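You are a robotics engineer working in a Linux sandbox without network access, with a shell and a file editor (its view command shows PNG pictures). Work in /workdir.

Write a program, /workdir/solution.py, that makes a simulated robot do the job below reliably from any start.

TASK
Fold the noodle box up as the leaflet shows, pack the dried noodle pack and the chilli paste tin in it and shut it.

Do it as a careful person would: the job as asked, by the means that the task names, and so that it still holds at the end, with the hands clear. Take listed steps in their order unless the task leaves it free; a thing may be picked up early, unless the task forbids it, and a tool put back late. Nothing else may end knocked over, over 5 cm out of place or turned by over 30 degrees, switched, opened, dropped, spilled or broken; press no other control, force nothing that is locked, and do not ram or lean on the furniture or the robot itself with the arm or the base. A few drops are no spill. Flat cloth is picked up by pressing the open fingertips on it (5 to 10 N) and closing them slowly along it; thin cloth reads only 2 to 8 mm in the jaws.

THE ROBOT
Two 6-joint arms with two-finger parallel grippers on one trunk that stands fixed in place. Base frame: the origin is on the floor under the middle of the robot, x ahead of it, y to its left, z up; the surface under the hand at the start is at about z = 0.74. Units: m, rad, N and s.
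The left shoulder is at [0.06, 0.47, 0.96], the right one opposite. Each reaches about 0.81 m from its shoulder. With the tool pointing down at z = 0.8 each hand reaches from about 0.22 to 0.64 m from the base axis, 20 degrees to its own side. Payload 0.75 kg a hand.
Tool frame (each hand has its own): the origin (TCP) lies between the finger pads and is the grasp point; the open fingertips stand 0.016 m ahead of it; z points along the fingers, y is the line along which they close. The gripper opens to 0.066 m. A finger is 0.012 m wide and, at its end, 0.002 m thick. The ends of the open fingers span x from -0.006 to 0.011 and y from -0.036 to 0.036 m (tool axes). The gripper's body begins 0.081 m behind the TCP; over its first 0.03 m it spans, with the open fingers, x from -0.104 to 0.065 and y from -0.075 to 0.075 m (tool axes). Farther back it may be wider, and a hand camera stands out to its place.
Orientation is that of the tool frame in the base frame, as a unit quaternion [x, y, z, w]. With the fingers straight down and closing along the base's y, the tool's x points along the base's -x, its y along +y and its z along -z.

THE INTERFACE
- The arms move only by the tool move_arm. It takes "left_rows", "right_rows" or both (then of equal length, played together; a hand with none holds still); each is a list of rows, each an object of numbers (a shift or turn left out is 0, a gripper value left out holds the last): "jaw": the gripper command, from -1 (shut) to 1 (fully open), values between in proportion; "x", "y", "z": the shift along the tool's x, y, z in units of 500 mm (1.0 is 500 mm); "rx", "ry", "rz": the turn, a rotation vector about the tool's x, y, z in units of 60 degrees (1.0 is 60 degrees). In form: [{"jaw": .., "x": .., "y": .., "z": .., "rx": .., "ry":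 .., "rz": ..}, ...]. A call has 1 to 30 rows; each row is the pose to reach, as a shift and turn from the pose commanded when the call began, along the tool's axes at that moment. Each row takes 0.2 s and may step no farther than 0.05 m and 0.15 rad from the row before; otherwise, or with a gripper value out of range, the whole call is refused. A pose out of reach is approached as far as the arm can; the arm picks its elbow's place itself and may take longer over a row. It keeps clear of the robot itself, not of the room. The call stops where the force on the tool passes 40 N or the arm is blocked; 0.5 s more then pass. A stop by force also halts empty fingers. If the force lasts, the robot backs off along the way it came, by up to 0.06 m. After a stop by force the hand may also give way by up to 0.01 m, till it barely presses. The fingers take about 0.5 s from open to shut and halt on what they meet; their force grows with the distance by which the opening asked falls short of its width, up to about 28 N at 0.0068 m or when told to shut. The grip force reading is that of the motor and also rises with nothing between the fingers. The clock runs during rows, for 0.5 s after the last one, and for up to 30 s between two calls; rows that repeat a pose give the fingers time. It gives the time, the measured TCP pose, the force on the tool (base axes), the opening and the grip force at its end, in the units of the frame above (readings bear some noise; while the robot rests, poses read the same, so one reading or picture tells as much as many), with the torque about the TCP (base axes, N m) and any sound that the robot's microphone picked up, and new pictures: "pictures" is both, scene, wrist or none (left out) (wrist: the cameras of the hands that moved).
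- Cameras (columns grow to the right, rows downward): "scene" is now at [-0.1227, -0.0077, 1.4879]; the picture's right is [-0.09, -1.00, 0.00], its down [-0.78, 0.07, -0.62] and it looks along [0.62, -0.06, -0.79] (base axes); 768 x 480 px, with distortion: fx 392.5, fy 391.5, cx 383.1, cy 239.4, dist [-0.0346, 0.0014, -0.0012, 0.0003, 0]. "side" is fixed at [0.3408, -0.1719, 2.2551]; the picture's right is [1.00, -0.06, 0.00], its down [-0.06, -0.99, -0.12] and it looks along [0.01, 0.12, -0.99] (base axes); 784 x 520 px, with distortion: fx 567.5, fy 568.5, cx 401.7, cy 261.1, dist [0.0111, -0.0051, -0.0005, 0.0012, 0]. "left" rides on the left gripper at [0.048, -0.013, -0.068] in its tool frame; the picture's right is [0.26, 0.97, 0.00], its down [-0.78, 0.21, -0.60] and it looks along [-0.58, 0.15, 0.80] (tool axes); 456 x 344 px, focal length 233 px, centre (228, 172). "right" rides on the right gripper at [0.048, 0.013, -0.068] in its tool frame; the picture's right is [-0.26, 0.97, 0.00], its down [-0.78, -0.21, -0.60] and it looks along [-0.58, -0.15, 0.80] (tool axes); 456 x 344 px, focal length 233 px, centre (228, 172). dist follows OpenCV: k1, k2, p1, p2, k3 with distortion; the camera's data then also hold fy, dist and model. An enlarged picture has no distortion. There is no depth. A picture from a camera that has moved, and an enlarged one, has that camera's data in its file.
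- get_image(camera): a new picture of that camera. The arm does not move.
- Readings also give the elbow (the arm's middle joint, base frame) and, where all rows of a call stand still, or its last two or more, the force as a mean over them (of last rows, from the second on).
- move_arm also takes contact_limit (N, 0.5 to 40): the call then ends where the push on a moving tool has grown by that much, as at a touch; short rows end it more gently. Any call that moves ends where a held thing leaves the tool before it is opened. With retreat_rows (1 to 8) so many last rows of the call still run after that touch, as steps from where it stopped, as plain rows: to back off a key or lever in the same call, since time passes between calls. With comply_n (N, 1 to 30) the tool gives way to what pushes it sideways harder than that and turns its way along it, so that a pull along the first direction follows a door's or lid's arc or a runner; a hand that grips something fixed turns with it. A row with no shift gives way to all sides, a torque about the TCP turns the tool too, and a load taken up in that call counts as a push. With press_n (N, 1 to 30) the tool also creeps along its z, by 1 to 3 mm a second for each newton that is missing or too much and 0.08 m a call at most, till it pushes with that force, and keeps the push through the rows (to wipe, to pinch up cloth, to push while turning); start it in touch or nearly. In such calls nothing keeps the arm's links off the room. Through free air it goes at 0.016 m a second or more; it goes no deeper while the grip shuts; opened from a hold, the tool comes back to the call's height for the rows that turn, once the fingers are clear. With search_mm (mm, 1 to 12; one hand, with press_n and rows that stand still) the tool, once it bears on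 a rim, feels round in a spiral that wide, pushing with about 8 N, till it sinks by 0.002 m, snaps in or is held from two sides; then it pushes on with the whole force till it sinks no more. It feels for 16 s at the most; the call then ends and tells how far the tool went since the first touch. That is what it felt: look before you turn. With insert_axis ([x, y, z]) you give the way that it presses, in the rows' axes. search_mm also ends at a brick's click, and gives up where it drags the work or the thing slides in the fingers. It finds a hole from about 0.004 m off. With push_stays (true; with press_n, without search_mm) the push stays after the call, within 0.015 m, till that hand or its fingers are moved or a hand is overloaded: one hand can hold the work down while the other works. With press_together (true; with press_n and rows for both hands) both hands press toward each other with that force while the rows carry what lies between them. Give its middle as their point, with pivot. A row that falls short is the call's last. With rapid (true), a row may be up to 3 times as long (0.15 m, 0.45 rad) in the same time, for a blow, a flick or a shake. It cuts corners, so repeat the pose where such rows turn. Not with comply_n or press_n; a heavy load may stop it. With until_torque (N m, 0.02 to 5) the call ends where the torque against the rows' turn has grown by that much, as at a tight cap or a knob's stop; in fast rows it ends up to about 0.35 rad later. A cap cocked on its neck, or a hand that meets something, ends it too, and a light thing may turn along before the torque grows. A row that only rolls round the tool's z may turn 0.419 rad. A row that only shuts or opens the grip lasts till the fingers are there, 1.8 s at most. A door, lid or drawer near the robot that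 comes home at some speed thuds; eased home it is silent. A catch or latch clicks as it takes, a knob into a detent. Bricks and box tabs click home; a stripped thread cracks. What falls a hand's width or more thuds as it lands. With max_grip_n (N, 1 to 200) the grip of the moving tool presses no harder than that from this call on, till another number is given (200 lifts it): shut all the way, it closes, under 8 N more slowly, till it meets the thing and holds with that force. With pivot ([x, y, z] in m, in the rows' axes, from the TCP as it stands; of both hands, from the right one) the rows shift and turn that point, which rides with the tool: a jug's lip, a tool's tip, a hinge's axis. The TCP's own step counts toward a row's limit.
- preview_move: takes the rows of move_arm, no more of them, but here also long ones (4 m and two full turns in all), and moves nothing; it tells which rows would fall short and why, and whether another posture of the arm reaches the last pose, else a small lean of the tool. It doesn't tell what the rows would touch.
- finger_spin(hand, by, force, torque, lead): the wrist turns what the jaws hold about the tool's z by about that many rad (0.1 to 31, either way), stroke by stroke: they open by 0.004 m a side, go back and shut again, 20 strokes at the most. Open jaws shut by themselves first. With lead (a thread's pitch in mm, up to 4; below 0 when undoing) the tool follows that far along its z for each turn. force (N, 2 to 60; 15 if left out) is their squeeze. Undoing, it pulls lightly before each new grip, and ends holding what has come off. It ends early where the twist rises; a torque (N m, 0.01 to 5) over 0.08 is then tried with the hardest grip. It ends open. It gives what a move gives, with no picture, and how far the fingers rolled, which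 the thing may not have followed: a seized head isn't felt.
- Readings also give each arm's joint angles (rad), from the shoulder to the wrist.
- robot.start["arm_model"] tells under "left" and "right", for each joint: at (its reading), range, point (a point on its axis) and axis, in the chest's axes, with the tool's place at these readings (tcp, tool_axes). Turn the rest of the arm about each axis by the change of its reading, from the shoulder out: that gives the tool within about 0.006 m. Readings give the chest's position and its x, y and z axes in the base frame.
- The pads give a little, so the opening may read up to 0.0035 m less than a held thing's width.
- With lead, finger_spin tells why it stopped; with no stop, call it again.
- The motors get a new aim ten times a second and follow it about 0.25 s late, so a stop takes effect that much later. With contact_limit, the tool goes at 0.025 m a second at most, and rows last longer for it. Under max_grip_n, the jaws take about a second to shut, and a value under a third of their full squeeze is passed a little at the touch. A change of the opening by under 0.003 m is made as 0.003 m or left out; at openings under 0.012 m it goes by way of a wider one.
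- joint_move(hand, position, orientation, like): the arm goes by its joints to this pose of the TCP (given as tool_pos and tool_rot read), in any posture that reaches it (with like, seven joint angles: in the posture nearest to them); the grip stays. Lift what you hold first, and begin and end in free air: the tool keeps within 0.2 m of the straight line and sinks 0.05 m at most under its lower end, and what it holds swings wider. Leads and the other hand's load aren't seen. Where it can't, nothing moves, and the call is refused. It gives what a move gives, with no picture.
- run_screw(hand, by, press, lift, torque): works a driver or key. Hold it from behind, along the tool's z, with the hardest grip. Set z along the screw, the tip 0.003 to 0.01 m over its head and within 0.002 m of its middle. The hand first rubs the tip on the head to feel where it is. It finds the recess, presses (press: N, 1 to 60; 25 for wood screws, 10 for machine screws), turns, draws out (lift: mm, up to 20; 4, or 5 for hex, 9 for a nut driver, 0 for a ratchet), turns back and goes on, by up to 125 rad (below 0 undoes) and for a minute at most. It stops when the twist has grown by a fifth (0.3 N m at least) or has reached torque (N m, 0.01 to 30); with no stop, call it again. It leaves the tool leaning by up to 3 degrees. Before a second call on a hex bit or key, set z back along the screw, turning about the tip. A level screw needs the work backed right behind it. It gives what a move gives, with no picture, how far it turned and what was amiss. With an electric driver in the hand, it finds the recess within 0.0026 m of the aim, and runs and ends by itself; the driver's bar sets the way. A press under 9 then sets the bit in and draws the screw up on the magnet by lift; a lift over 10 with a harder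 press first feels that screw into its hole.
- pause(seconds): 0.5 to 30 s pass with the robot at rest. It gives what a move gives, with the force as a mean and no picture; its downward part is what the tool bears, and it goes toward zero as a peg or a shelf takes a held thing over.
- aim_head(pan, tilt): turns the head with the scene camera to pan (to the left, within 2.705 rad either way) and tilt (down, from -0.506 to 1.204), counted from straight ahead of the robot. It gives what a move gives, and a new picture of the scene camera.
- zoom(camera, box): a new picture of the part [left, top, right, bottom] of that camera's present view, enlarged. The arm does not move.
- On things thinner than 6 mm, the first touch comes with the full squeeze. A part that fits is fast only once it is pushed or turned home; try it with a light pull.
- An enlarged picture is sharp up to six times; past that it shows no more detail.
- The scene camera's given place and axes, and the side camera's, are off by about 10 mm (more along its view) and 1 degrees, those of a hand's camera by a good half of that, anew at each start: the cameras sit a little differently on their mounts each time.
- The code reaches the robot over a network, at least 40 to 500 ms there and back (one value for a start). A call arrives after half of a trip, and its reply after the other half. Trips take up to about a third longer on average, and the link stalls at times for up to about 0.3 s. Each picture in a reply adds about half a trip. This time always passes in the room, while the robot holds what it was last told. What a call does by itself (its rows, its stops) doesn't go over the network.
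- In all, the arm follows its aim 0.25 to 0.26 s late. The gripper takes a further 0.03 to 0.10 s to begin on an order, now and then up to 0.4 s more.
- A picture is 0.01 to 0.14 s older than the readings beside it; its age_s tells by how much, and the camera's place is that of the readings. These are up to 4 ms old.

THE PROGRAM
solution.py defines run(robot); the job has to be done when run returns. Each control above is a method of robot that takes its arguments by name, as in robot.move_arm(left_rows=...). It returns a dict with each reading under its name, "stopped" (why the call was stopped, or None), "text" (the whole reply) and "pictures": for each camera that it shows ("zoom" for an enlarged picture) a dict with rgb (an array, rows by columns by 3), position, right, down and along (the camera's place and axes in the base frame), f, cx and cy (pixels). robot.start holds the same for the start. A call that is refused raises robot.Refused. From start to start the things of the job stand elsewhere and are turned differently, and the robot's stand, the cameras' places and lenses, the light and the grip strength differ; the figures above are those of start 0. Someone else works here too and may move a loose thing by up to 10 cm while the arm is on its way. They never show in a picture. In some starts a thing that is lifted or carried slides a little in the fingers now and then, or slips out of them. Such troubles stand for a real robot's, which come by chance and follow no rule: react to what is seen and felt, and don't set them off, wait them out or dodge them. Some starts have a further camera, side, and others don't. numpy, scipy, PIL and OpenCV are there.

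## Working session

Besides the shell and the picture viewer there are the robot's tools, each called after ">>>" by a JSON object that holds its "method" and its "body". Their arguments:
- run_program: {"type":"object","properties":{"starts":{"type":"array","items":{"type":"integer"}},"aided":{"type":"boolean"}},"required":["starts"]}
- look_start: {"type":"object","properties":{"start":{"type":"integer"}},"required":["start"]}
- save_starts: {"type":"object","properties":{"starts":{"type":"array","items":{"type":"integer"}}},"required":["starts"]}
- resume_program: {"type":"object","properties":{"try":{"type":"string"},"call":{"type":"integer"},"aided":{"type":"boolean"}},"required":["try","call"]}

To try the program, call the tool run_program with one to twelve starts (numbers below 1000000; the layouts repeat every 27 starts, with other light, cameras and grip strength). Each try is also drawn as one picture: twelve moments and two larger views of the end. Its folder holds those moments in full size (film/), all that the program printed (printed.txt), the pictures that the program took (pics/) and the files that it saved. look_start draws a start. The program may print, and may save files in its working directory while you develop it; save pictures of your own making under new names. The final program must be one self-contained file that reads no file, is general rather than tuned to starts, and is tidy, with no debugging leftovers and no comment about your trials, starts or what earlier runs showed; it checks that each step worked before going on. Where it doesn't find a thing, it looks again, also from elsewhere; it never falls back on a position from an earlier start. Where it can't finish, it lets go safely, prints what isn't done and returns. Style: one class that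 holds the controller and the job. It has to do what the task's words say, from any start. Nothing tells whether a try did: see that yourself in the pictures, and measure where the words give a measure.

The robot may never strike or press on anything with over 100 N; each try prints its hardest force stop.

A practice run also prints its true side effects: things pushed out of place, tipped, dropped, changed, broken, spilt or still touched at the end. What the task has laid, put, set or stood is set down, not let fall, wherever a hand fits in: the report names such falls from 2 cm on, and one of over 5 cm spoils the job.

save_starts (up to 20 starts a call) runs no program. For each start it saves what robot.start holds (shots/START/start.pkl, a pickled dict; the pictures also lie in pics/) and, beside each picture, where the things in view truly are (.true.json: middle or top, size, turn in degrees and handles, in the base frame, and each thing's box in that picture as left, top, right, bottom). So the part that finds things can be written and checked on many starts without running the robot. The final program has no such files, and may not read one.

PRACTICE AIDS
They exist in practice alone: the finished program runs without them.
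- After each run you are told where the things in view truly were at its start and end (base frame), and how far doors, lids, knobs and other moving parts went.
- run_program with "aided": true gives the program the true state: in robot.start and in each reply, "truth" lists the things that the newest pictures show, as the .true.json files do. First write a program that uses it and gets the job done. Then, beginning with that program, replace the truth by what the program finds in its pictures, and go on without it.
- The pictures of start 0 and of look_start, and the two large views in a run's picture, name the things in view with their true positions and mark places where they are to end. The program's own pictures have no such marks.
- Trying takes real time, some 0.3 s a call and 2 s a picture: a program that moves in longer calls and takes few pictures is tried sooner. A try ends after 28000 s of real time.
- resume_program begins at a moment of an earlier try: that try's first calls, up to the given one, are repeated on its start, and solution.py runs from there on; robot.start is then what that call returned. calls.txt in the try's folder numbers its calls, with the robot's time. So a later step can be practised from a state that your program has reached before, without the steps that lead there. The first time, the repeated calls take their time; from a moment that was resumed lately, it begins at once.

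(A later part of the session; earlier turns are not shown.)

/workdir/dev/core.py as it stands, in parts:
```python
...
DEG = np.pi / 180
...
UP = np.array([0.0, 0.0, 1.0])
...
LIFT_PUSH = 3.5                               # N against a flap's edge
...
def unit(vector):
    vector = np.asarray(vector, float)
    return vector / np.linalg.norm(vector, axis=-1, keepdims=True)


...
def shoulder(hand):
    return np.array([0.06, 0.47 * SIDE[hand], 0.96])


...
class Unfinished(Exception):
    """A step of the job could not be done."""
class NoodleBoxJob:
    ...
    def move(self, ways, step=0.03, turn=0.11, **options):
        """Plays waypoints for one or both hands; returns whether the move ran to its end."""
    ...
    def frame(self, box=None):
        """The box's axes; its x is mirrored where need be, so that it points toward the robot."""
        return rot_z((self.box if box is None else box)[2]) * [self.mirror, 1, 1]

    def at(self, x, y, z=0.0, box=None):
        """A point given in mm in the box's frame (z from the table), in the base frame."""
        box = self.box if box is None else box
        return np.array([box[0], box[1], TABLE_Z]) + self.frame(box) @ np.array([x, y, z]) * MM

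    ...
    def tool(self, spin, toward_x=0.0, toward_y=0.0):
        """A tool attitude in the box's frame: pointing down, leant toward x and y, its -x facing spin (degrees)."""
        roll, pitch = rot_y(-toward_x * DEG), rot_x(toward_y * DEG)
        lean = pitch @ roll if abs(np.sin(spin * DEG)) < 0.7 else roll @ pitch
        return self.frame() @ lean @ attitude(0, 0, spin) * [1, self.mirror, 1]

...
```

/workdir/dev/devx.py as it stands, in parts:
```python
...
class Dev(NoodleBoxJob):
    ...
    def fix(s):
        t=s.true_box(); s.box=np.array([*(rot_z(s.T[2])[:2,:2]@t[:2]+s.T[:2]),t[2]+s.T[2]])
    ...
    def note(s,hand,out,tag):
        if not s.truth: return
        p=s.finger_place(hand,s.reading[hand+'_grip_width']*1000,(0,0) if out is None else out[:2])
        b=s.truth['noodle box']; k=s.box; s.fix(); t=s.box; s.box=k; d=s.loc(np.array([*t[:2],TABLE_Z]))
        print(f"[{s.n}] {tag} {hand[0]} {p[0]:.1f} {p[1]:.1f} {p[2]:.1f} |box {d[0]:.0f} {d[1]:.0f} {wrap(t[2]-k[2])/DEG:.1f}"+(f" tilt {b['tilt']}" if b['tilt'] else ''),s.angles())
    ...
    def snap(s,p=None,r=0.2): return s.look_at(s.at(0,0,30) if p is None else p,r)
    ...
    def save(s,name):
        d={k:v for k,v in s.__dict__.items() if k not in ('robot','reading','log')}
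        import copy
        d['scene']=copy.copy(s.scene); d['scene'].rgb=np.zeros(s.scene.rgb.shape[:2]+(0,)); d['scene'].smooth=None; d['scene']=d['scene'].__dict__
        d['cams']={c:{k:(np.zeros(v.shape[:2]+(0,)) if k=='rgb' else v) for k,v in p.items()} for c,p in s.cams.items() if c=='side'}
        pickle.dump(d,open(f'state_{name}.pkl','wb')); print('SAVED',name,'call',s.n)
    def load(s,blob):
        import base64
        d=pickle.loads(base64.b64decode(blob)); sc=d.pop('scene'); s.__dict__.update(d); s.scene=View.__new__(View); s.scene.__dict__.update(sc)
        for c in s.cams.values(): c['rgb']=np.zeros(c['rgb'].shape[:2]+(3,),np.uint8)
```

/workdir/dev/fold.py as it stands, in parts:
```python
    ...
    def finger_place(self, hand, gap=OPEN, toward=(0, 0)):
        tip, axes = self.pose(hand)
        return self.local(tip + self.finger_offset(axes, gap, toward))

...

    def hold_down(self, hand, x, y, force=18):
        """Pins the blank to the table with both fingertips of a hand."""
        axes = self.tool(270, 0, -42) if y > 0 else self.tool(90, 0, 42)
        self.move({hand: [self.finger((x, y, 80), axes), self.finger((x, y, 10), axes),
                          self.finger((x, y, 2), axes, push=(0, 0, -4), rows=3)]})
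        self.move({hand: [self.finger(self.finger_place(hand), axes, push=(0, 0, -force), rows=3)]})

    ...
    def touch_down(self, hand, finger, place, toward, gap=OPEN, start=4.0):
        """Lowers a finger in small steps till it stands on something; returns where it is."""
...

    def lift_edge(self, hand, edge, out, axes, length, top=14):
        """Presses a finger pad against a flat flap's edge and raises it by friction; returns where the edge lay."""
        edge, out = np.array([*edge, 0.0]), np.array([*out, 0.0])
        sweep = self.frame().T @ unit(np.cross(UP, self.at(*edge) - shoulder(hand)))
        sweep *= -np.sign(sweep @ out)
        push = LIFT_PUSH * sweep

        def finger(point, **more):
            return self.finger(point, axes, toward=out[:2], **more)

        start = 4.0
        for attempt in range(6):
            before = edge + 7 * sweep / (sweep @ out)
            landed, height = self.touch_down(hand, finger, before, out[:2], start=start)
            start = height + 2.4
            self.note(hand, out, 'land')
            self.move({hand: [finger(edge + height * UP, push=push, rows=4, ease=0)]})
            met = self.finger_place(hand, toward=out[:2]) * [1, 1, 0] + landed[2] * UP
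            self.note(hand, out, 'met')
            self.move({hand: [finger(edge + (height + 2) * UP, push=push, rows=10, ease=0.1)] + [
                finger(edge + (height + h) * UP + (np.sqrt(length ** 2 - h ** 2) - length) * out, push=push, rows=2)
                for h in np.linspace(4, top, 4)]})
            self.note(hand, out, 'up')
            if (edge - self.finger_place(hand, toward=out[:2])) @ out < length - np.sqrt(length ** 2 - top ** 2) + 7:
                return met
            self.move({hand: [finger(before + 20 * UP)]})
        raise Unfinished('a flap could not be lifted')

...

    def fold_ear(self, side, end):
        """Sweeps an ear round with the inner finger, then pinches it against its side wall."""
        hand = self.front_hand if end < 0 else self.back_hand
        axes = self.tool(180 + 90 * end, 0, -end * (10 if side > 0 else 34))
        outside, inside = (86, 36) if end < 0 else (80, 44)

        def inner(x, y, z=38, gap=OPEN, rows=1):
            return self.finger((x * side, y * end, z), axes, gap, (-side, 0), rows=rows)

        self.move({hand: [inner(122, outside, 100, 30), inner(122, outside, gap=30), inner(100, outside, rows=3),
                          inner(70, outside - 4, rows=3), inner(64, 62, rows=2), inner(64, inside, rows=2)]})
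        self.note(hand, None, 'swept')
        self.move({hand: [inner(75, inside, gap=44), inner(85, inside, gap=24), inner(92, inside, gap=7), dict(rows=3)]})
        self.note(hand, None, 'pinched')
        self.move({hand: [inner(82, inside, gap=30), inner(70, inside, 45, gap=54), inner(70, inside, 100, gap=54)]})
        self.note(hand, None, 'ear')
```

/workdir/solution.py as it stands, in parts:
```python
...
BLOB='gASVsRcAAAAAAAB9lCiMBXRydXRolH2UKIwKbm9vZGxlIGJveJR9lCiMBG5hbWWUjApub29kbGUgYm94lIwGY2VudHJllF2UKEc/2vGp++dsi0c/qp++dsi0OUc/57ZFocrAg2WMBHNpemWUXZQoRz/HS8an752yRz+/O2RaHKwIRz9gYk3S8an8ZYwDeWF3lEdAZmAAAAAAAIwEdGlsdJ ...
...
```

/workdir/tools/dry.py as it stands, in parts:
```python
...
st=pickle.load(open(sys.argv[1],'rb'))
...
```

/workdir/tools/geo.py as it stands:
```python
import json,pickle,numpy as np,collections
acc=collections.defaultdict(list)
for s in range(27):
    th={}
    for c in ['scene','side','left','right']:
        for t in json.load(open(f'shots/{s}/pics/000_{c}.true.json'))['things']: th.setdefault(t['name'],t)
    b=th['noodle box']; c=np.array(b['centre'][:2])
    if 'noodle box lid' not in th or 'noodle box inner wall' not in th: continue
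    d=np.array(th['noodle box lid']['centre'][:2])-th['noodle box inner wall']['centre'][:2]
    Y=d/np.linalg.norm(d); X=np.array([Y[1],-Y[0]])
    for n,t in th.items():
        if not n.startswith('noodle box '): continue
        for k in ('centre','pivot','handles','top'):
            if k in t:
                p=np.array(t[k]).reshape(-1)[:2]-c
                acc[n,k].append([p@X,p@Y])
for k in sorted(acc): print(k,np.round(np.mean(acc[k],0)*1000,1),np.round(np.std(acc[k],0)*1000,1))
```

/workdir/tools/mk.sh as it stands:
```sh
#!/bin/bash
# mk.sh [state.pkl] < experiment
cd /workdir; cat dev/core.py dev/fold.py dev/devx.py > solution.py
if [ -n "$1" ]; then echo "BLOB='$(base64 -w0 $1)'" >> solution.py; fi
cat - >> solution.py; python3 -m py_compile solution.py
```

View /workdir/start0/pics/000_scene.png

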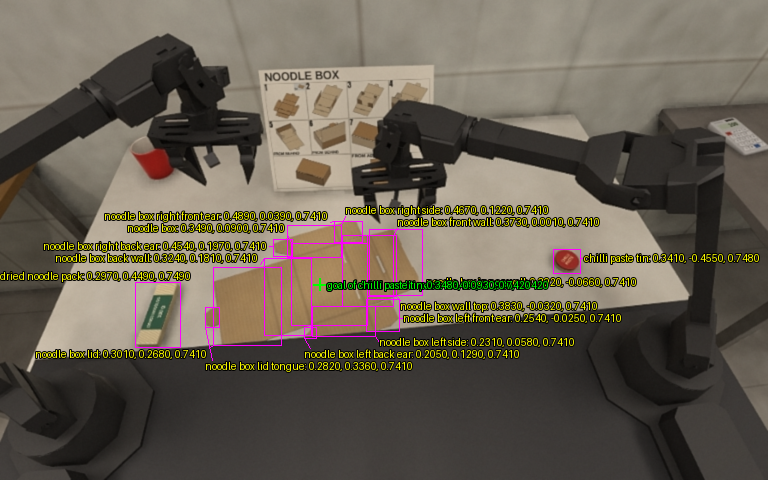

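```bash
cd /workdir && cat dev/geo.py tools/dry.py tools/sheet.py; ls runs/020_start6 runs/020_start6/film; cat shots/6/pics/000_scene.true.json | head -c 3000
```

```text
"""Offline clearance model of the arms, and a drawing tool."""
import sys; sys.path.insert(0,'/workdir/dev')
from core import *
from scipy.spatial import ConvexHull
import itertools
def bx(x,y,z): return np.array(list(itertools.product(x,y,z)),float)
def ring(r,z,n=8): return np.array([[r*np.cos(a),r*np.sin(a),z] for a in (np.arange(n)+.5)*2*np.pi/n])
class Part:
    def __init__(s,name,v):
        s.name=name; s.v=np.array(v,float)*MM; h=ConvexHull(s.v); s.eq=np.unique(h.equations.round(6),axis=0); s.tri=h.simplices; s.n=h.equations[:,:3]
        e={tuple(sorted(p)) for t in h.simplices for p in itertools.combinations(t,2)}
        s.p=np.vstack([s.v]+[np.linspace(s.v[a],s.v[b],2+int(np.linalg.norm(s.v[a]-s.v[b])/0.012))[1:-1] for a,b in e])
        s.c=s.v.mean(0); s.r=np.linalg.norm(s.v-s.c,axis=1).max()
def finger(k): return Part('finger',np.vstack([bx((-3,8),(0,2*k),[0]),bx((-22,20),(8*k,25*k),[-57]),bx((-28,28),(8*k,26*k),[-70]),bx((-20,20),(8*k,26*k),[-92])]))
F={1:finger(1),-1:finger(-1)}
BODY=[Part('rail',bx((-24,24),(-76,76),(-92,-118))),Part('motor',bx((-40,18),(-24,24),(-102,-152))),Part('d405',np.vstack([bx([-40],(-24,24),(-128,-152)),bx([-64],(-26,26),(-128,-157)),bx([-104],(-26,26),(-110,-140))])),Part('wrist',np.vstack([ring(36,-150),ring(36,-235)]))]
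CAM={h:Part('cam',bx((42,65),(-13*SIDE[h]-12,-13*SIDE[h]+12),(-88,-111))) for h in HANDS}
FORE=[Part('fore',np.vstack([ring(32,10),ring(52,-50),ring(52,-110)])),Part('fore2',np.vstack([ring(35,-110),ring(35,-320)]))]
PLATE=Part('plate',bx((-300,180),(-600,600),(600,830)))
def arm(hand,tip,axes,jaw):
    q,st=inverse(hand,tip,axes); o=tip-axes@[TIP[0],0,0]; g=(jaw+1)*0.0165
    P=[(F[k],o+axes[:,1]*g*k,axes) for k in (1,-1)]+[(p,o,axes) for p in BODY+[CAM[hand]]]
    m=-SIDE[hand]; up=rot_z(m*q[0])@rot_y(q[1]); fore=up@rot_y(q[2]-np.pi/2)@rot_y(np.pi/2); w=tip-axes@WRIST_TO_TIP
    return P+[(p,w,fore) for p in FORE]
def sd(A,pts):
    p,o,R=A; l=(pts-o)@R; return (l@p.eq[:,:3].T+p.eq[:,3]).max(1).min()
def gap(As,Bs):
    best=(0.2,'','')
    for A in As:
        for B in Bs:
            if np.linalg.norm(A[1]+A[2]@A[0].c-B[1]-B[2]@B[0].c)-A[0].r-B[0].r>best[0]: continue
            d=min(sd(A,B[0].p@B[2].T+B[1]),sd(B,A[0].p@A[2].T+A[1]))
            if d<best[0]: best=(d,A[0].name,B[0].name)
    return best
def low(As): return min(((A[0].v@A[2].T+A[1])[:,2].min()-TABLE_Z,A[0].name) for A in As if A[0].name!='finger')
def plate(As): return min((sd((PLATE,np.zeros(3),np.eye(3)),A[0].p@A[2].T+A[1]),A[0].name) for A in As)
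def frames(ang):
    T={}
    for n,(par,pt,ax,_) in PANELS.items():
        if par is None: T[n]=(np.eye(3),np.zeros(3)); continue
        R=rot(ax,ang.get(n,0)*DEG); c=np.array([*pt,1.0]); Rp,tp=T[par]; T[n]=(Rp@R,Rp@(c-R@c)+tp)
    return T
PP={n:Part(n,[(x,y,z) for x,y in v[3] for z in (0,2)]) for n,v in PANELS.items()}
def boxparts(box,ang):
    Rb=rot_z(box[2]); ob=np.array([box[0],box[1],TABLE_Z])
    return [(PP[n],ob+Rb@t*MM,Rb@R) for n,(R,t) in frames(ang).items()]
def limits(hand,tip,axes):
    q,st=inverse(hand,tip,axes); o=[]
    if st>0.592: o.append(f'stretch {st:.3f}')
    if q[4]<0.2: o.append(f'q5 {q[4]:.2f}')
    if q[4]>2.15: o.append(f'q5 {q[4]:.2f}')
    if abs(q[5])>3.0: o.append(f'q6 {q[5]:.2f}')
    if abs(q[3])>2.2: o.append(f'q4 {q[3]:.2f}')
    return o
def draw(parts,centre,az,el,size=420,span=0.5,label=''):
    d=-np.array([np.cos(el*DEG)*np.cos(az*DEG),np.cos(el*DEG)*np.sin(az*DEG),np.sin(el*DEG)]); r=unit(np.cross(d,UP)); u=np.cross(d,r)
    im=np.full((size,size,3),235,np.uint8); Z=np.full((size,size),9.0); yy,xx=np.mgrid[:size,:size]
    for (p,o,R),col in parts:
        W=p.v@R.T+o-centre; V=np.stack([W@r,W@u],1)/span*size+size/2; D=W@d
        for t,n in zip(p.tri,p.n@R.T):
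            if n@d>-1e-4: continue
            m=np.zeros((size,size),np.uint8); cv2.fillConvexPoly(m,np.round(V[t]).astype(np.int32),1); k=m>0
            if not k.any(): continue
            try: c=np.linalg.solve(np.c_[V[t],np.ones(3)],D[t])
            except Exception: continue
            z=np.clip(c[0]*xx[k]+c[1]*yy[k]+c[2],D[t].min(),D[t].max()); ok=z<Z[k]; iy,ix=yy[k][ok],xx[k][ok]; Z[iy,ix]=z[ok]
            im[iy,ix]=np.array(col)*(0.55+0.45*abs(n@unit(-d+0.6*r-0.7*u)))
    cv2.putText(im,label,(4,14),0,0.45,(0,0,160)); return im
def scene(box,ang,hands):
    P=[(b,(110,170,215)) for b in boxparts(box,ang)]
    for h,a in hands.items(): P+=[(x,(200,130,110) if h=='left' else (110,190,120)) for x in arm(h,*a)]
    return P
"""dry.py state.pkl : plays solution.py on an ideal robot and reports reach and clearance."""
import traceback,sys,pickle,importlib.util; sys.path.insert(0,'/workdir/dev')
from geo import *
sp=importlib.util.spec_from_file_location('sol','/workdir/solution.py'); M=importlib.util.module_from_spec(sp); sp.loader.exec_module(M)
st=pickle.load(open(sys.argv[1],'rb'))
class Fake:
    def __init__(s):
        s.P={h:st['sent'][h] for h in HANDS}; s.jaw=dict(st['jaw']); s.n=st['n']; s.start=s.rep(); s.last=''
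    def rep(s):
        r={'stopped':None,'text':'','clock':0}
        for h,(t,R) in s.P.items():
            r[h+'_tool_pos']=t-R@TIP; r[h+'_tool_rot']=Rotation.from_matrix(R).as_quat(); r[h+'_contact_force']=np.zeros(3); r[h+'_grip_width']=(s.jaw[h]+1)*0.033; r[h+'_grasp_force']=0
        return r
    def check(s):
        A={h:arm(h,*s.P[h],s.jaw[h]) for h in HANDS}; g=gap(A['left'],A['right']); o={}
        if g[0]<0.02: o['arms']=(g[0],f'{g[0]*1000:.0f} {g[1]}/{g[2]}')
        for h in HANDS:
            l=limits(h,*s.P[h]); p=plate(A[h]); w=low(A[h])
            if l: o[h]=(0,' '.join(l))
            if p[0]<0.012: o[h+' plate']=(p[0],f'{p[0]*1000:.0f} {p[1]}')
            if w[0]<0.005: o[h+' table']=(w[0],f'{w[0]*1000:.0f} {w[1]}')
        return o
    def move_arm(s,left_rows=None,right_rows=None,**k):
        s.n+=1; S=dict(s.P); R={'left':left_rows,'right':right_rows}; W={}
        for i in range(len(left_rows or right_rows)):
            for h,rows in R.items():
                if rows:
                    r=rows[i]; t,A=S[h]; B=A@from_vector(np.array([r['rx'],r['ry'],r['rz']])*60*DEG)
                    s.P[h]=(t-A@TIP+A@[r['x'],r['y'],r['z']]*0.5+B@TIP,B); s.jaw[h]=r['jaw']
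            for a,b in s.check().items():
                if a not in W or b[0]<=W[a][0]: W[a]=b
        t='; '.join(f'{a}: {b[1]}' for a,b in W.items())
        if t and t!=s.last: print('!!',s.n,[f.name for f in traceback.extract_stack() if f.filename.endswith('solution.py')][1:-3][-2:],t)
        s.last=t
        return s.rep()
    def joint_move(s,hand,position,orientation,like=None):
        s.n+=1; R=Rotation.from_quat(orientation).as_matrix(); s.P[hand]=(np.array(position)+R@TIP,R); o=s.check()
        if o: print('!! jump',s.n,o)
        return s.rep()
    def pause(s,**k): s.n+=1; return s.rep()
M.Dev.snap=M.Dev.side=lambda *a,**k:None
if '-v' not in sys.argv: M.print=lambda *a,**k:None
M.Dev.save=lambda *a:None
M.Dev.fix=lambda *a:None
M.Dev.pose=lambda s,h:s.aim[h] if h in s.aim else s.read_pose(h)
M.run(Fake())
import sys,glob,cv2,numpy as np,os
# sheet.py [run] [cols] [width] [first] [last] [pattern]
a=sys.argv[1:]
run=sorted(glob.glob('/workdir/runs/*'))[-1] if not a or a[0]=='-' else glob.glob(f'/workdir/runs/{a[0]}*')[0]
cols=int(a[1]) if len(a)>1 else 3; W=int(a[2]) if len(a)>2 else 520
lo=int(a[3]) if len(a)>3 else 1; hi=int(a[4]) if len(a)>4 else 9999; pat=a[5] if len(a)>5 else ''
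F=[f for f in sorted(glob.glob(run+'/pics/*.png')) if lo<=int(os.path.basename(f).split('_')[0])<=hi and pat in f]
I=[]
for f in F:
    im=cv2.imread(f); im=(255*(im/255.)**0.75).astype(np.uint8)
    H=W*5//8; k=min(W/im.shape[1],H/im.shape[0]); r=cv2.resize(im,None,fx=k,fy=k,interpolation=cv2.INTER_AREA)
    o=np.zeros((H,W,3),np.uint8); o[:r.shape[0],:r.shape[1]]=r[:H,:W]
    cv2.putText(o,os.path.basename(f)[:-4],(4,16),0,0.5,(0,255,255),1); I.append(o)
while len(I)%cols: I.append(I[0]*0)
cv2.imwrite('/workdir/tmp/sheet.jpg',np.vstack([np.hstack(I[i:i+cols]) for i in range(0,len(I),cols)]),[1,88]); print(run,len(F))
runs/020_start6:
calls.txt
film
film.png
printed.txt
solution.py

runs/020_start6/film:
00_26s.png
01_47s.png
02_66s.png
03_77s.png
04_99s.png
05_120s.png
06_143s.png
07_173s.png
08_202s.png
09_226s.png
10_265s.png
11_297s.png
{"time_s": 0.0, "things": [{"name": "noodle box", "centre": [0.42, -0.045, 0.741], "size": [0.182, 0.122, 0.002], "yaw": 170.0, "tilt": 0, "foot_top_z": [0.74, 0.742], "box": [404, 283, 471, 357]}, {"name": "dried noodle pack", "centre": [0.367, 0.402, 0.749], "size": [0.145, 0.046, 0.019], "yaw": 80.0, "tilt": 0, "foot_top_z": [0.74, 0.759], "box": [228, 287, 288, 321]}, {"name": "noodle box inside", "top": [0.419, -0.047, 0.742], "size": [0.156, 0.086], "yaw": 170.0}, {"name": "chilli paste tin", "centre": [0.459, -0.44, 0.748], "size": [0.054, 0.054, 0.017], "yaw": -48.0, "tilt": 0, "foot_top_z": [0.74, 0.757], "box": [592, 316, 619, 339]}, {"name": "noodle box right front ear", "centre": [0.314, 0.061, 0.741], "handles": [[0.322, 0.08, 0.741]], "moves": "turns", "axis": [0.99, -0.17, 0.0], "pivot": [0.309, 0.034, 0.741], "now": -0.0, "shut_open": [90.0, 0.0], "box": [375, 334, 405, 364]}, {"name": "noodle box lid", "centre": [0.389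, -0.226, 0.741], "moves": "turns", "axis": [-0.99, 0.17, 0.0], "pivot": [0.399, -0.168, 0.741], "now": 0.0, "shut_open": [90.0, 0.0], "box": [485, 303, 544, 385]}, {"name": "noodle box front wall", "centre": [0.435, 0.046, 0.741], "moves": "turns", "axis": [0.99, -0.17, 0.0], "pivot": [0.43, 0.016, 0.741], "now": -0.0, "shut_open": [90.0, 0.0], "box": [380, 277, 425, 340]}, {"name": "noodle box wall top", "centre": [0.441, 0.081, 0.741], "moves": "turns", "axis": [0.99, -0.17, 0.0], "pivot": [0.44, 0.077, 0.741], "now": -0.0, "shut_open": [90.0, 0.0], "box": [377, 277, 403, 332]}, {"name": "noodle box inner wall", "centre": [0.447, 0.115, 0.741], "handles": [[0.451, 0.138, 0.741]], "moves": "turns", "axis": [0.99, -0.17, 0.0], "pivot": [0.442, 0.085, 0.741], "now": -0.0, "shut_open": [90.0, 0.0], "box": [354, 271, 400, 331]}, {"name": "noodle box right side", "centre": [0.299, -0.024, 0.741], "moves": "turns", "axis": [0.17, 0.99, 0.0], "pivot": [0.33, -0.029, 0.741], "now": 0.0, "shut_open": [90.0, 0.0], "box": [397, 341, 457, 382]}, {"name": "noodle box lid tongue", "centre": [0.377, -0.296, 0.741], "handles": [[0.376, -0.301, 0.741]], "moves": "turns", "axis": [-0.99, 0.17, 0.0], "pivot": [0.379, -0.284, 0.741], "now": 0.0, "shut_open": [90.0, 0.0], "box": [542, 339, 555, 358]}, {"name": "noodle box back wall", "centre": [0.404, -0.137, 0.741], "moves": "turns", "axis": [-0.99, 0.17, 0.0], "pivot": [0.41, -0.105, 0.741], "now": -0.0, "shut_open": [90.0, 0.0], "box": [457, 296, 497, 366]}, {"name": "noodle box right back ear", "centre": [0.28, -0.097, 0.741], "handles": [[0.273, -0.108, 0.741]], "moves": "turns", "axis": [-0.99, 0.17, 0.0], "pivot": [0.287, -0.082, 0.741], "now": 0.0, "shut_open": [90.0, 0.0], "box": [450, 359, 469, 386]}, {"name": "noodle box left back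 ear", "centre": [0.535, -0.14, 0.741], "handles": [[0.534, -0.152, 0.741]], "moves": "turns", "axis": [-0.99, 0.17, 0.0], "pivot": [0.533, -0.123, 0.741], "now": 0.0, "shut_open": [90.0, 0.0], "box": [471, 279, 488, 294]}, {"name": "noodle box lef
```

```bash
cd /workdir && python3 - <<'E'
s=open('dev/fold.py').read()
a=s.index('    def lift_edge'); b=s.index('    def fold_ear')
new='''    def lift_flap(self, hand, edge, out, axes, length):
        """Presses a finger pad against a flat flap's edge and swings the flap up by friction.

        Returns the point of the crease behind the finger, as the hand finds it."""
        edge, out = np.array([*edge, 0.0]), np.array([*out, 0.0])
        sweep = self.frame().T @ unit(np.cross(UP, self.at(*edge) - shoulder(hand)))
        sweep *= -np.sign(sweep @ out)
        push = LIFT_PUSH * sweep
        before = edge + 7 * sweep / (sweep @ out)

        def finger(point, **more):
            return self.finger(point, axes, toward=out[:2], **more)

        def arc(height):
            return height * UP + (np.sqrt(length ** 2 - height ** 2) - length) * out

        start = 4.0
        for _ in range(8):
            landed, floor = self.touch_down(hand, finger, before, out[:2], start=start)
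            start = floor + 2.4
            self.note(hand, out, 'land')
            self.move({hand: [finger(edge + floor * UP, push=push, rows=4, ease=0)]})
            self.move({hand: [finger(edge + (floor + 2) * UP, push=push, rows=10, ease=0.1)] + [
                finger(edge + floor * UP + arc(h), push=push, rows=2) for h in np.linspace(4, 14, 4)]})
            self.note(hand, out, 'up')
            now = self.finger_place(hand, toward=out[:2])
            met = now - arc(np.clip(now[2] - landed[2], 0, 20))
            if (edge - met) @ out < 8:
                heights = np.linspace(14, 0.66 * length, 6)[1:]
                self.move({hand: [finger(edge + floor * UP + arc(h), push=push * share, rows=3)
                                  for h, share in zip(heights, (1, 0.9, 0.8, 0.7, 0.6))]})
                self.note(hand, out, 'high')
                return edge + ((met - edge) @ out - length) * out + (landed[2] - 1) * UP
            self.move({hand: [finger(before + 20 * UP)]})
        raise Unfinished('a flap could not be lifted')

    def fold_over(self, hand, crease, out, axes, radius, to_angle):
        """Carries a lifted flap on round its crease to an angle and follows it back as it springs up."""
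        out = np.array([*out, 0.0])

        def finger(angle, reach=radius):
            point = crease + reach * (np.cos(angle * DEG) * out + np.sin(angle * DEG) * UP)
            return self.finger(point + 3 * UP * max(angle - 90, 0) / 90, axes, toward=out[:2], rows=2)

        over = [finger(a) for a in np.linspace(70, to_angle, 8)]
        self.move({hand: over + [dict(rows=2)]})
        self.note(hand, out, 'over')
        self.move({hand: over[::-1] + [finger(75, radius + 45)]})
        self.note(hand, out, 'back')

    def raise_side(self, side):
        hand = self.front_hand
        axes = self.tool(90, -9 * side, 12 if side > 0 else 36)
        self.move({hand: [self.finger((161 * side, -25, 90), axes, toward=(side, 0))]})
        crease = self.lift_flap(hand, (153 * side, -25), (side, 0), axes, 62)
        self.fold_over(hand, crease, (side, 0), axes, 46, 172)

'''
s=s[:a]+new+s[b:]
s=s.replace('force=18','force=13')
open('dev/fold.py','w').write(s)
E
cat > tmp/e.py <<'E'
def run(robot):
    s=Dev(robot); s.load(BLOB); s.fix()
    A,B=s.front_hand,s.back_hand
    s.hold_down(B,0,92); s.st('hold'); s.fix()
    for side in (-1,1):
        s.raise_side(side); s.st('side'); s.fix(); s.snap()
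    s.save('sides')
    for side in (1,-1):
        s.fold_ear(side,-1); s.st('ear'); s.fix(); s.snap()
    s.save('fears')
E
tools/mk.sh runs/019_start6/state_placed.pkl < tmp/e.py && python3 tools/dry.py runs/019_start6/state_placed.pkl
```

```text
!! 17 ['raise_side'] left: stretch 0.593
!! 43 ['raise_side', 'fold_over'] arms: 13 d405/d405
```

>>> {"method": "resume_program", "body": {"try": "019_start6", "call": 14, "aided": true}}

```text
start 6: the program ran to its end; ended at 130 s after 44 calls; force stops 0; side effects: noodle box back is still touched; picture: runs/021_start6/film.png
truly, at the start (base frame, m): noodle box middle [0.42, -0.045, 0.741], turned 170.0 degrees; dried noodle pack middle [0.367, 0.402, 0.749], turned 80.0 degrees; noodle box inside top [0.419, -0.047, 0.742], turned 170.0 degrees; chilli paste tin middle [0.459, -0.44, 0.748], turned -48.0 degrees; noodle box right front ear middle [0.314, 0.061, 0.741], turned to -0.0 degrees (shut 90.0, open 0.0); noodle box lid middle [0.389, -0.226, 0.741], turned to 0.0 degrees (shut 90.0, open 0.0); noodle box front wall middle [0.435, 0.046, 0.741], turned to -0.0 degrees (shut 90.0, open 0.0); noodle box wall top middle [0.441, 0.081, 0.741], turned to -0.0 degrees (shut 90.0, open 0.0); noodle box inner wall middle [0.447, 0.115, 0.741], turned to -0.0 degrees (shut 90.0, open 0.0); noodle box right side middle [0.299, -0.024, 0.741], turned to 0.0 degrees (shut 90.0, open 0.0); noodle box lid tongue middle [0.377, -0.296, 0.741], turned to 0.0 degrees (shut 90.0, open 0.0); noodle box back wall middle [0.404, -0.137, 0.741], turned to -0.0 degrees (shut 90.0, open 0.0); noodle box right back ear middle [0.28, -0.097, 0.741], turned to 0.0 degrees (shut 90.0, open 0.0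); noodle box left back ear middle [0.535, -0.14, 0.741], turned to 0.0 degrees (shut 90.0, open 0.0); noodle box left front ear middle [0.554, 0.02, 0.741], turned to -0.0 degrees (shut 90.0, open 0.0); noodle box left side middle [0.54, -0.065, 0.741], turned to 0.0 degrees (shut 90.0, open 0.0)
truly, at the end (base frame, m): noodle box middle [0.42, 0.048, 0.741], turned 179.0 degrees; dried noodle pack middle [0.367, 0.402, 0.749], turned 80.0 degrees; noodle box inside top [0.42, 0.045, 0.742], turned 179.0 degrees; chilli paste tin middle [0.459, -0.44, 0.748], turned -48.0 degrees; noodle box back wall middle [0.417, -0.045, 0.741], turned to -0.0 degrees (shut 90.0, open 0.0); noodle box lid middle [0.415, -0.136, 0.741], turned to 0.1 degrees (shut 90.0, open 0.0); noodle box left side middle [0.542, 0.045, 0.742], turned to 1.2 degrees (shut 90.0, open 0.0); noodle box left front ear middle [0.544, 0.131, 0.742], turned to 0.0 degrees (shut 90.0, open 0.0); noodle box left back ear middle [0.547, -0.03, 0.742], turned to 0.2 degrees (shut 90.0, open 0.0); noodle box right back ear middle [0.289, -0.024, 0.741], turned to 0.1 degrees (shut 90.0, open 0.0); noodle box lid tongue middle [0.414, -0.207, 0.741], turned to 0.3 degrees (shut 90.0, open 0.0); noodle box right side middle [0.298, 0.051, 0.741], turned to 0.2 degrees (shut 90.0, open 0.0); noodle box front wall middle [0.422, 0.14, 0.741], turned to -0.0 degrees (shut 90.0, open 0.0); noodle box wall top middle [0.423, 0.175, 0.741], turned to 0.2 degrees (shut 90.0, open 0.0); noodle box inner wall middle [0.424, 0.21, 0.741], turned to -0.1 degrees (shut 90.0, open 0.0); noodle box right front ear middle [0.3, 0.137, 0.741], turned to 0.0 degrees (shut 90.0, open 0.0)
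truly, parts that move: noodle box right front ear turns from 90 (shut) to 0 (open) degrees: -0 at the start, -0 to -0 on the way, 0 at the end; noodle box lid turns from 90 (shut) to 0 (open) degrees: 0 at the start, 0 to 0.1 on the way, 0.1 at the end; noodle box front wall turns from 90 (shut) to 0 (open) degrees: -0 at the start, -0 to -0 on the way, -0 at the end; noodle box wall top turns from 90 (shut) to 0 (open) degrees: -0 at the start, -0 to 0.4 on the way, 0.2 at the end; noodle box inner wall turns from 90 (shut) to 0 (open) degrees: -0 at the start, -0.1 to -0 on the way, -0.1 at the end; noodle box right side turns from 90 (shut) to 0 (open) degrees: 0 at the start, 0 to 9.3 on the way, 0.2 at the end; noodle box lid tongue turns from 90 (shut) to 0 (open) degrees: 0 at the start, 0 to 0.3 on the way, 0.3 at the end; noodle box back wall turns from 90 (shut) to 0 (open) degrees: -0 at the start, -0.1 to 0.8 on the way, -0 at the end
[16] hold |l 69.3 -121.9 105.3 e -1.3 -1.1 1.8 F 0 2 -4 |r 0.1 91.5 5.8 e 1.0 1.2 -0.2 F -4 -8 16 |box 1 1 0.3 
[21] land l -161.6 -33.9 4.3 |box -0 1 0.0 
[23] up l -127.7 4.1 14.5 |box 2 1 0.4 
[28] land l -162.9 -34.6 3.1 |box 2 1 0.4 
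[30] up l -148.2 -16.2 16.1 |box 4 1 0.9 S-=12
[31] high l -121.9 -5.9 39.6 |box 4 1 0.9 S-=1
[32] over l -41.4 -25.3 11.7 |box 4 1 0.9 S-=1
[33] back l -109.5 -24.7 87.4 |box 4 1 0.9 S-=1
[33] side |l -77.5 -20.2 95.9 e 1.7 0.3 -2.4 F -1 1 -4 |r 1.9 91.7 5.8 e 3.3 2.5 -0.2 F -2 -4 20 |box 4 1 0.9 S-=1
[39] land l 160.2 -22.6 2.1 |box 0 0 0.0 S-=1
[41] up l 134.3 -35.2 14.8 |box -2 1 -0.9 S-=1
[44] land l 162.2 -23.1 2.1 |box -2 1 -0.9 S-=1
[46] up l 146.6 -32.3 12.8 |box -4 2 -1.3 tilt 1 S-=1 S+=9 BW=1
[47] high l 127.1 -31.7 43.4 |box -4 2 -1.3 S-=1
[48] over l 39.5 -25.1 11.6 |box -4 2 -1.3 S-=1
[49] back l 107.5 -22.6 89.6 |box -4 2 -1.3 S-=1
[49] side |l 75.2 -17.2 95.9 e -1.5 2.4 0.6 F -1 1 -5 |r -1.8 92.1 5.7 e 2.1 3.9 -0.3 F -0 -1 21 |box -4 2 -1.3 S-=1
SAVED sides call 50
[51] swept l 96.6 -35.8 38.1 |box 0 0 0.0 S-=1
[52] pinched l 94.7 -35.2 37.9 |box 0 0 0.0 S-=1
[53] ear l 97.2 -36.2 99.4 |box 0 0 0.0 S-=1
[53] ear |l 97.3 -30.8 100.4 e 0.3 -0.2 -0.6 F 0 1 -4 |r 0.2 90.2 5.7 e 2.0 3.9 -0.3 F 0 -1 21 |box 0 0 0.0 S-=1
[55] swept l -95.5 -36.2 39.1 |box 0 0 0.0 S-=1
[56] pinched l -94.4 -36.4 37.8 |box 0 0 0.0 S-=1
[57] ear l -98.4 -37.1 100.5 |box 0 0 0.0 S-=1
[57] ear |l -98.5 -32.6 103.6 e -1.5 -1.1 0.5 F -1 2 -4 |r 0.2 90.2 5.7 e 2.0 3.9 -0.3 F -1 -2 21 |box 0 0 0.0 S-=1
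SAVED fears call 58
```

```bash
cd /workdir && cat runs/018_start6/printed.txt | cut -c1-200 | tail -70; awk '/^BLOB/{f=1;next} f' runs/018_start6/solution.py
```

```text
(4.7 y49.0 -1.0 h0.2 a0.2)(-1.2 y44.6 0.0 h-0.0 a-0.0)(-1.2 y46.2 3.5 h3.1 a2.9)(-36.0 y49.7 11.5 h0.2 a0.2)
(4.6 y47.4 -0.8 h0.2 a0.2)(-0.9 y44.4 0.2 h0.0 a0.0)(-1.2 y45.3 2.9 h1.6 a1.5)(-32.0 y48.1 13.0 h1.2 a1.1)
(3.2 y48.0 -0.7 h1.2 a1.1)(-0.9 y45.8 0.1 h1.2 a1.1)(-1.2 y45.9 1.1 h2.3 a2.1)(-2.3 y45.2 10.0 h11.0 a10.2)
arc 20 (-3.5 y45.3 19.3 h20.6 a19.4)
arc 30 (-7.7 y45.3 28.5 h29.9 a28.8)
arc 40 (-13.1 y45.2 36.2 h37.9 a37.7)
arc 50 (-18.1 y45.0 41.6 h44.1 a45.4)
arc 60 (-27.4 y43.8 47.1 h51.5 a56.2)
in (-28.2 y41.3 43.1 h51.9 a56.9)
back (-10.6 y43.5 11.8 h30.1 a29.0)
fold 75 (-44.7 y45.9 43.4 h58.9 a71.9)
  rel (-15.0 y44.9 17.3 h36.8 a36.4)
fold 90 (-57.4 y45.5 48.2 h61.8 a85.4)
  rel (-15.6 y45.5 16.0 h37.2 a36.9)
fold 105 (-67.7 y44.2 48.2 h61.4 a98.2)
  rel (-18.8 y45.3 16.8 h47.0 a49.3)
fold 120 (-81.6 y44.7 43.7 h56.2 a115.0)
  rel (-18.7 y44.6 16.9 h52.5 a57.9)
fold 135 (-92.5 y42.7 37.1 h47.1 a130.5)
  rel (-16.4 y45.2 17.7 h56.9 a66.6)
fold 150 (-99.8 y45.3 28.8 h36.9 a143.5)
  rel (-17.7 y45.2 16.4 h59.8 a74.8)
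[55] wait |box -1 -1 0.3 S+=75 F-=1
[56] wait |box -1 -1 0.1 S+=75 F-=1
def run(robot):
    s=Dev(robot); s.load(BLOB); s.fix()
    Rr=lambda *w,**k:s.move({'right':list(w)},**k)
    Y=45; R=s.att(180,5,270); f=3.5
    off=R@[0,0.033,0]; off*=np.sign(off@s.vec(1,0,0))
    P=lambda x,z:s.at(x,Y,z)-off
    def q():
        p=s.loc(s.pose('right')[0]+off); k=s.box; s.fix(); b=s.at(153,Y); s.box=k
        return p[0]-s.loc(b)[0],p[1],p[2]
    def log(): a=q(); return f"({a[0]:.1f} y{a[1]:.1f} {a[2]:.1f} h{62*np.sin(s.now('side+')*DEG):.1f} a{s.now('side+')})"
    for k in range(5):
        s.fix(); z0=-1
        Rr(dict(at=P(157,25),axes=R,jaw=1,push=[0,0,0],rows=4),dict(at=P(157,6)),dict(at=P(157,z0),push=[0,0,-1],rows=3)); o=log()
        Rr(dict(at=P(151,z0-0.5),push=s.vec(-f,0,-1),rows=4)); o+=log()
        Rr(dict(at=P(151,z0+6),push=s.vec(-f,0,0),rows=4)); o+=log()
        Rr(dict(at=P(149,z0+14),rows=4)); o+=log(); print(o)
        if s.now('side+')>8: break
        Rr(dict(at=P(165,25),push=[0,0,0]))
    for a in (20,30,40,50,60):
        Rr(dict(at=P(151+62*(np.cos(a*DEG)-1),z0+62*np.sin(a*DEG)-(a-20)/5),push=s.vec(-f*(70-a)/50,0,0),rows=3)); print('arc',a,log())
    s.snap()
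    A=lambda a,r=48:dict(at=P(89+r*np.cos(a*DEG)+1*np.sin(a*DEG),1+r*np.sin(a*DEG)-2*np.cos(a*DEG)),push=[0,0,0])
    Rr(A(60),dict(rows=2)); print('in',log())
    Rr(A(45),A(30),A(15),dict(rows=2)); print('back',log())
    for th in (75,90,105,120,135,150):
        way=[A(a) for a in np.linspace(20,th,8)]
        Rr(*way,dict(rows=2)); print('fold',th,log())
        if th in (105,150): s.snap()
        Rr(*way[::-1]); print('  rel',log())
    s.call('pause',seconds=10); s.st('wait',[]); s.call('pause',seconds=30); s.st('wait',[]); s.snap()
```

```bash
cd /workdir && cat runs/019_start6/printed.txt | cut -c1-200 | tail -40; cat runs/021_start6/calls.txt | tail -32 | cut -c1-200
```

```text
drag [array([ 1.0888, -2.6723]), array([0.2066, 1.1741])]
[14] dragged |l 64.4 -118.8 103.2 e -0.9 -1.3 -0.3 F -0 1 -4 |r 22.0 168.5 99.1 e -0.8 -0.1 -2.4 F 0 -0 -5 |box -3 5 -1.2 
SAVED placed call 14
[17] hold |l -1.0 -199.6 117.8 e -1.0 0.4 -2.2 F 5 -3 0 |r 2.2 95.0 6.0 e 3.0 4.1 -0.0 F -5 -8 13 |box 3 4 0.6 
[19] land l -164.7 -23.4 2.9 |box 3 5 0.8 
[20] met l -149.4 -23.3 3.0 |box 4 5 0.9 
[21] up l -145.0 -25.8 15.1 |box 7 4 1.6 S-=11
[22] over l -42.7 -25.6 14.1 |box 7 4 1.8 
[23] back l -110.8 -23.1 89.4 |box 7 4 1.8 
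[26] land l 162.2 -25.7 2.0 |box 7 5 1.8 
[27] met l 136.5 -28.1 7.4 |box 5 6 0.9 
[28] up l 119.0 -34.2 17.7 |box 5 6 0.9 
[29] land l 161.1 -27.0 2.2 |box 5 6 0.9 
[30] met l 137.9 -30.4 6.4 |box 4 6 0.3 
[31] up l 121.1 -36.1 18.5 |box 4 6 0.3 
[32] land l 163.3 -25.9 2.0 |box 4 6 0.3 
[33] met l 136.9 -31.9 5.7 |box 2 8 -0.3 
[34] up l 119.4 -37.1 17.9 |box 2 8 -0.3 
[35] land l 163.6 -25.5 1.8 |box 2 8 -0.3 
[36] met l 136.1 -32.1 4.8 |box -0 9 -1.2 
[37] up l 119.3 -38.3 17.5 |box -0 9 -1.2 
[38] land l 163.0 -27.3 1.9 |box -0 9 -1.2 
[39] met l 137.1 -31.4 5.7 |box -0 9 -1.2 
[40] up l 119.3 -37.1 19.4 |box -0 9 -1.2 
[41] land l 163.0 -25.8 2.1 |box -0 9 -1.2 
[42] met l 136.7 -27.6 7.9 |box -0 9 -1.2 
[43] up l 120.2 -33.7 17.5 |box -0 9 -1.2 
Traceback (most recent call last):
  File "solution.py", line 688, in run
    s.raise_side(1); s.snap()
    ~~~~~~~~~~~~^^^
  File "solution.py", line 599, in raise_side
    met = self.lift_edge(hand, (153 * side, -25), (side, 0), axes, 62)
  File "solution.py", line 575, in lift_edge
    raise Unfinished('a flap could not be lifted')
<run_path>.Unfinished: a flap could not be lifted
27 62.9 s move_arm
28 63.7 s move_arm
29 65.1 s move_arm
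30 69.3 s move_arm
31 73.0 s move_arm
32 77.2 s move_arm
33 81.3 s move_arm
34 81.4 s zoom
35 83.7 s move_arm
36 85.7 s move_arm
37 86.5 s move_arm
38 87.2 s move_arm
39 88.0 s move_arm
40 89.4 s move_arm
41 93.6 s move_arm
42 94.3 s move_arm
43 95.9 s move_arm
44 96.7 s move_arm
45 98.1 s move_arm
46 102.3 s move_arm
47 105.9 s move_arm
48 110.1 s move_arm
49 114.3 s move_arm
50 114.3 s zoom
51 118.2 s move_arm
52 120.4 s move_arm
53 121.8 s move_arm
54 121.8 s zoom
55 126.7 s move_arm
56 128.7 s move_arm
57 130.1 s move_arm
58 130.1 s zoom
```

```bash
cd /workdir && cat > tmp/e.py <<'E'
def run(robot):
    s=Dev(robot); s.load(BLOB); s.fix()
    A,B=s.front_hand,s.back_hand
    s.hold_down(B,0,92,17); s.st('hold'); s.fix()
    for side in (1,-1):
      axes=s.tool(90,-9*side,12 if side>0 else 36); n='side+' if side>0 else 'side-'
      s.move({A:[s.finger((161*side,-25,90),axes,toward=(side,0))]})
      for P in (2.5,3.5,3.5,5,5,5,6.5,6.5):
        s.fix()
        edge,out=np.array([153.*side,-25,0]),np.array([side,0,0.]); length=62
        sweep=s.frame().T@unit(np.cross(UP,s.at(*edge)-shoulder(A))); sweep*=-np.sign(sweep@out); push=P*sweep
        before=edge+7*sweep/(sweep@out)
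        F=lambda p,**k:s.finger(p,axes,toward=out[:2],**k)
        arc=lambda h:h*UP+(np.sqrt(length**2-h**2)-length)*out
        landed,floor=s.touch_down(A,F,before,out[:2],start=3)
        def log():
            p=s.finger_place(A,toward=out[:2]); k=s.box; s.fix(); q=s.finger_place(A,toward=out[:2]); s.box=k
            return f"({q[0]*side-153:.1f} {p[2]-landed[2]:.1f} a{s.now(n):.1f}"+(f" BW{s.now('back'):.1f}" if abs(s.now('back'))>.25 else '')+')'
        o=f'P{P} z{landed[2]:.1f} '+log()
        s.move({A:[F(edge+(floor-1)*UP,push=push,rows=4,ease=0)]}); o+=log()
        s.move({A:[F(edge+(floor+2)*UP,push=push,rows=10,ease=0.1)]}); o+=log()
        for h in (5,8,11,14,17,20,24):
            s.move({A:[F(edge+floor*UP+arc(h),push=push,rows=2)]}); o+=log()
            if s.now(n)<2 and h>5: break
        print(o)
        if s.now(n)>15: break
        s.move({A:[F(before+25*UP)]})
      s.move({A:[F(before+25*UP+10*out,rows=3)]}); s.st('rel',[])
      s.move({A:[F(before+90*UP)]})
E
tools/mk.sh runs/019_start6/state_placed.pkl < tmp/e.py
```

```text
(no output)
```

>>> {"method": "resume_program", "body": {"try": "019_start6", "call": 14, "aided": true}}

```text
start 6: the program ran to its end; ended at 111 s after 55 calls; force stops 0; side effects: noodle box back is still touched; picture: runs/022_start6/film.png
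truly, at the start (base frame, m): noodle box middle [0.42, -0.045, 0.741], turned 170.0 degrees; dried noodle pack middle [0.367, 0.402, 0.749], turned 80.0 degrees; noodle box inside top [0.419, -0.047, 0.742], turned 170.0 degrees; chilli paste tin middle [0.459, -0.44, 0.748], turned -48.0 degrees; noodle box right front ear middle [0.314, 0.061, 0.741], turned to -0.0 degrees (shut 90.0, open 0.0); noodle box lid middle [0.389, -0.226, 0.741], turned to 0.0 degrees (shut 90.0, open 0.0); noodle box front wall middle [0.435, 0.046, 0.741], turned to -0.0 degrees (shut 90.0, open 0.0); noodle box wall top middle [0.441, 0.081, 0.741], turned to -0.0 degrees (shut 90.0, open 0.0); noodle box inner wall middle [0.447, 0.115, 0.741], turned to -0.0 degrees (shut 90.0, open 0.0); noodle box right side middle [0.299, -0.024, 0.741], turned to 0.0 degrees (shut 90.0, open 0.0); noodle box lid tongue middle [0.377, -0.296, 0.741], turned to 0.0 degrees (shut 90.0, open 0.0); noodle box back wall middle [0.404, -0.137, 0.741], turned to -0.0 degrees (shut 90.0, open 0.0); noodle box right back ear middle [0.28, -0.097, 0.741], turned to 0.0 degrees (shut 90.0, open 0.0); noodle box left back ear middle [0.535, -0.14, 0.741], turned to 0.0 degrees (shut 90.0, open 0.0); noodle box left front ear middle [0.554, 0.02, 0.741], turned to -0.0 degrees (shut 90.0, open 0.0); noodle box left side middle [0.54, -0.065, 0.741], turned to 0.0 degrees (shut 90.0, open 0.0)
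truly, at the end (base frame, m): noodle box middle [0.417, 0.048, 0.741], turned 179.0 degrees; dried noodle pack middle [0.367, 0.402, 0.749], turned 80.0 degrees; noodle box inside top [0.417, 0.045, 0.742], turned 179.0 degrees; chilli paste tin middle [0.459, -0.44, 0.748], turned -48.0 degrees; noodle box back wall middle [0.416, -0.046, 0.741], turned to 0.0 degrees (shut 90.0, open 0.0); noodle box lid middle [0.415, -0.137, 0.741], turned to 0.1 degrees (shut 90.0, open 0.0); noodle box left side middle [0.539, 0.047, 0.743], turned to 4.4 degrees (shut 90.0, open 0.0); noodle box left front ear middle [0.539, 0.133, 0.743], turned to -0.0 degrees (shut 90.0, open 0.0); noodle box left back ear middle [0.545, -0.028, 0.744], turned to 1.2 degrees (shut 90.0, open 0.0); noodle box right back ear middle [0.287, -0.026, 0.745], turned to 0.7 degrees (shut 90.0, open 0.0); noodle box right side middle [0.295, 0.049, 0.744], turned to 5.3 degrees (shut 90.0, open 0.0); noodle box lid tongue middle [0.414, -0.207, 0.741], turned to 0.3 degrees (shut 90.0, open 0.0); noodle box front wall middle [0.418, 0.14, 0.741], turned to -0.0 degrees (shut 90.0, open 0.0); noodle box wall top middle [0.418, 0.175, 0.741], turned to 0.2 degrees (shut 90.0, open 0.0); noodle box inner wall middle [0.418, 0.209, 0.741], turned to -0.1 degrees (shut 90.0, open 0.0); noodle box right front ear middle [0.296, 0.135, 0.744], turned to -0.0 degrees (shut 90.0, open 0.0)
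truly, parts that move: noodle box right front ear turns from 90 (shut) to 0 (open) degrees: -0 at the start, -0 to -0 on the way, -0 at the end; noodle box lid turns from 90 (shut) to 0 (open) degrees: 0 at the start, 0 to 0.1 on the way, 0.1 at the end; noodle box front wall turns from 90 (shut) to 0 (open) degrees: -0 at the start, -0.1 to -0 on the way, -0 at the end; noodle box wall top turns from 90 (shut) to 0 (open) degrees: -0 at the start, -0 to 0.4 on the way, 0.2 at the end; noodle box inner wall turns from 90 (shut) to 0 (open) degrees: -0 at the start, -0.1 to -0 on the way, -0.1 at the end; noodle box right side turns from 90 (shut) to 0 (open) degrees: 0 at the start, 0 to 22 on the way, 5.3 at the end; noodle box lid tongue turns from 90 (shut) to 0 (open) degrees: 0 at the start, 0 to 0.3 on the way, 0.3 at the end; noodle box back wall turns from 90 (shut) to 0 (open) degrees: -0 at the start, -0.1 to 0.2 on the way, 0 at the end
[16] hold |l 69.3 -121.9 105.3 e -1.3 -1.1 1.8 F 0 2 -4 |r 0.3 92.1 5.7 e 1.2 1.8 -0.3 F -6 -10 20 |box 1 2 0.3 
P2.5 z2.2 (8.3 0.0 a0.1)(8.2 0.0 a0.1)(-0.6 -0.1 a0.1)(-0.8 2.4 a1.8)(-10.5 8.1 a1.4)
P3.5 z2.2 (7.4 0.0 a1.4)(7.2 0.0 a1.4)(-0.7 -0.1 a1.7)(-0.7 2.4 a4.2)(-1.3 3.9 a5.3)(-1.7 6.8 a7.9)(-2.4 9.7 a10.6)(-3.1 12.8 a13.6)(-3.9 15.7 a16.4)(-5.0 21.4 a22.0)
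[36] rel |box -2 1 -0.9 S+=5 B-=1
P2.5 z2.9 (10.2 0.0 a0.0)(1.4 0.2 a0.0)(0.5 1.4 a1.0)(0.3 4.7 a4.3)(-0.0 7.7 a7.2)(-0.5 9.6 a8.9)(0.2 11.7 a10.9)(-0.6 13.3 a12.5)(-1.6 17.6 a16.5)(-19.5 19.1 a1.1)
P3.5 z2.9 (11.1 0.0 a1.1)(1.2 -0.0 a0.7)(1.0 1.8 a2.4)(0.7 4.3 a4.6)(-0.0 7.8 a7.9)(-0.8 11.8 a11.7)(-1.4 14.0 a13.9)(-1.8 15.4 a15.3)(-2.9 19.3 a19.0)(-3.8 21.9 a21.5)
[68] rel |box 1 0 0.4 S-=4 S+=5 B-=1
```

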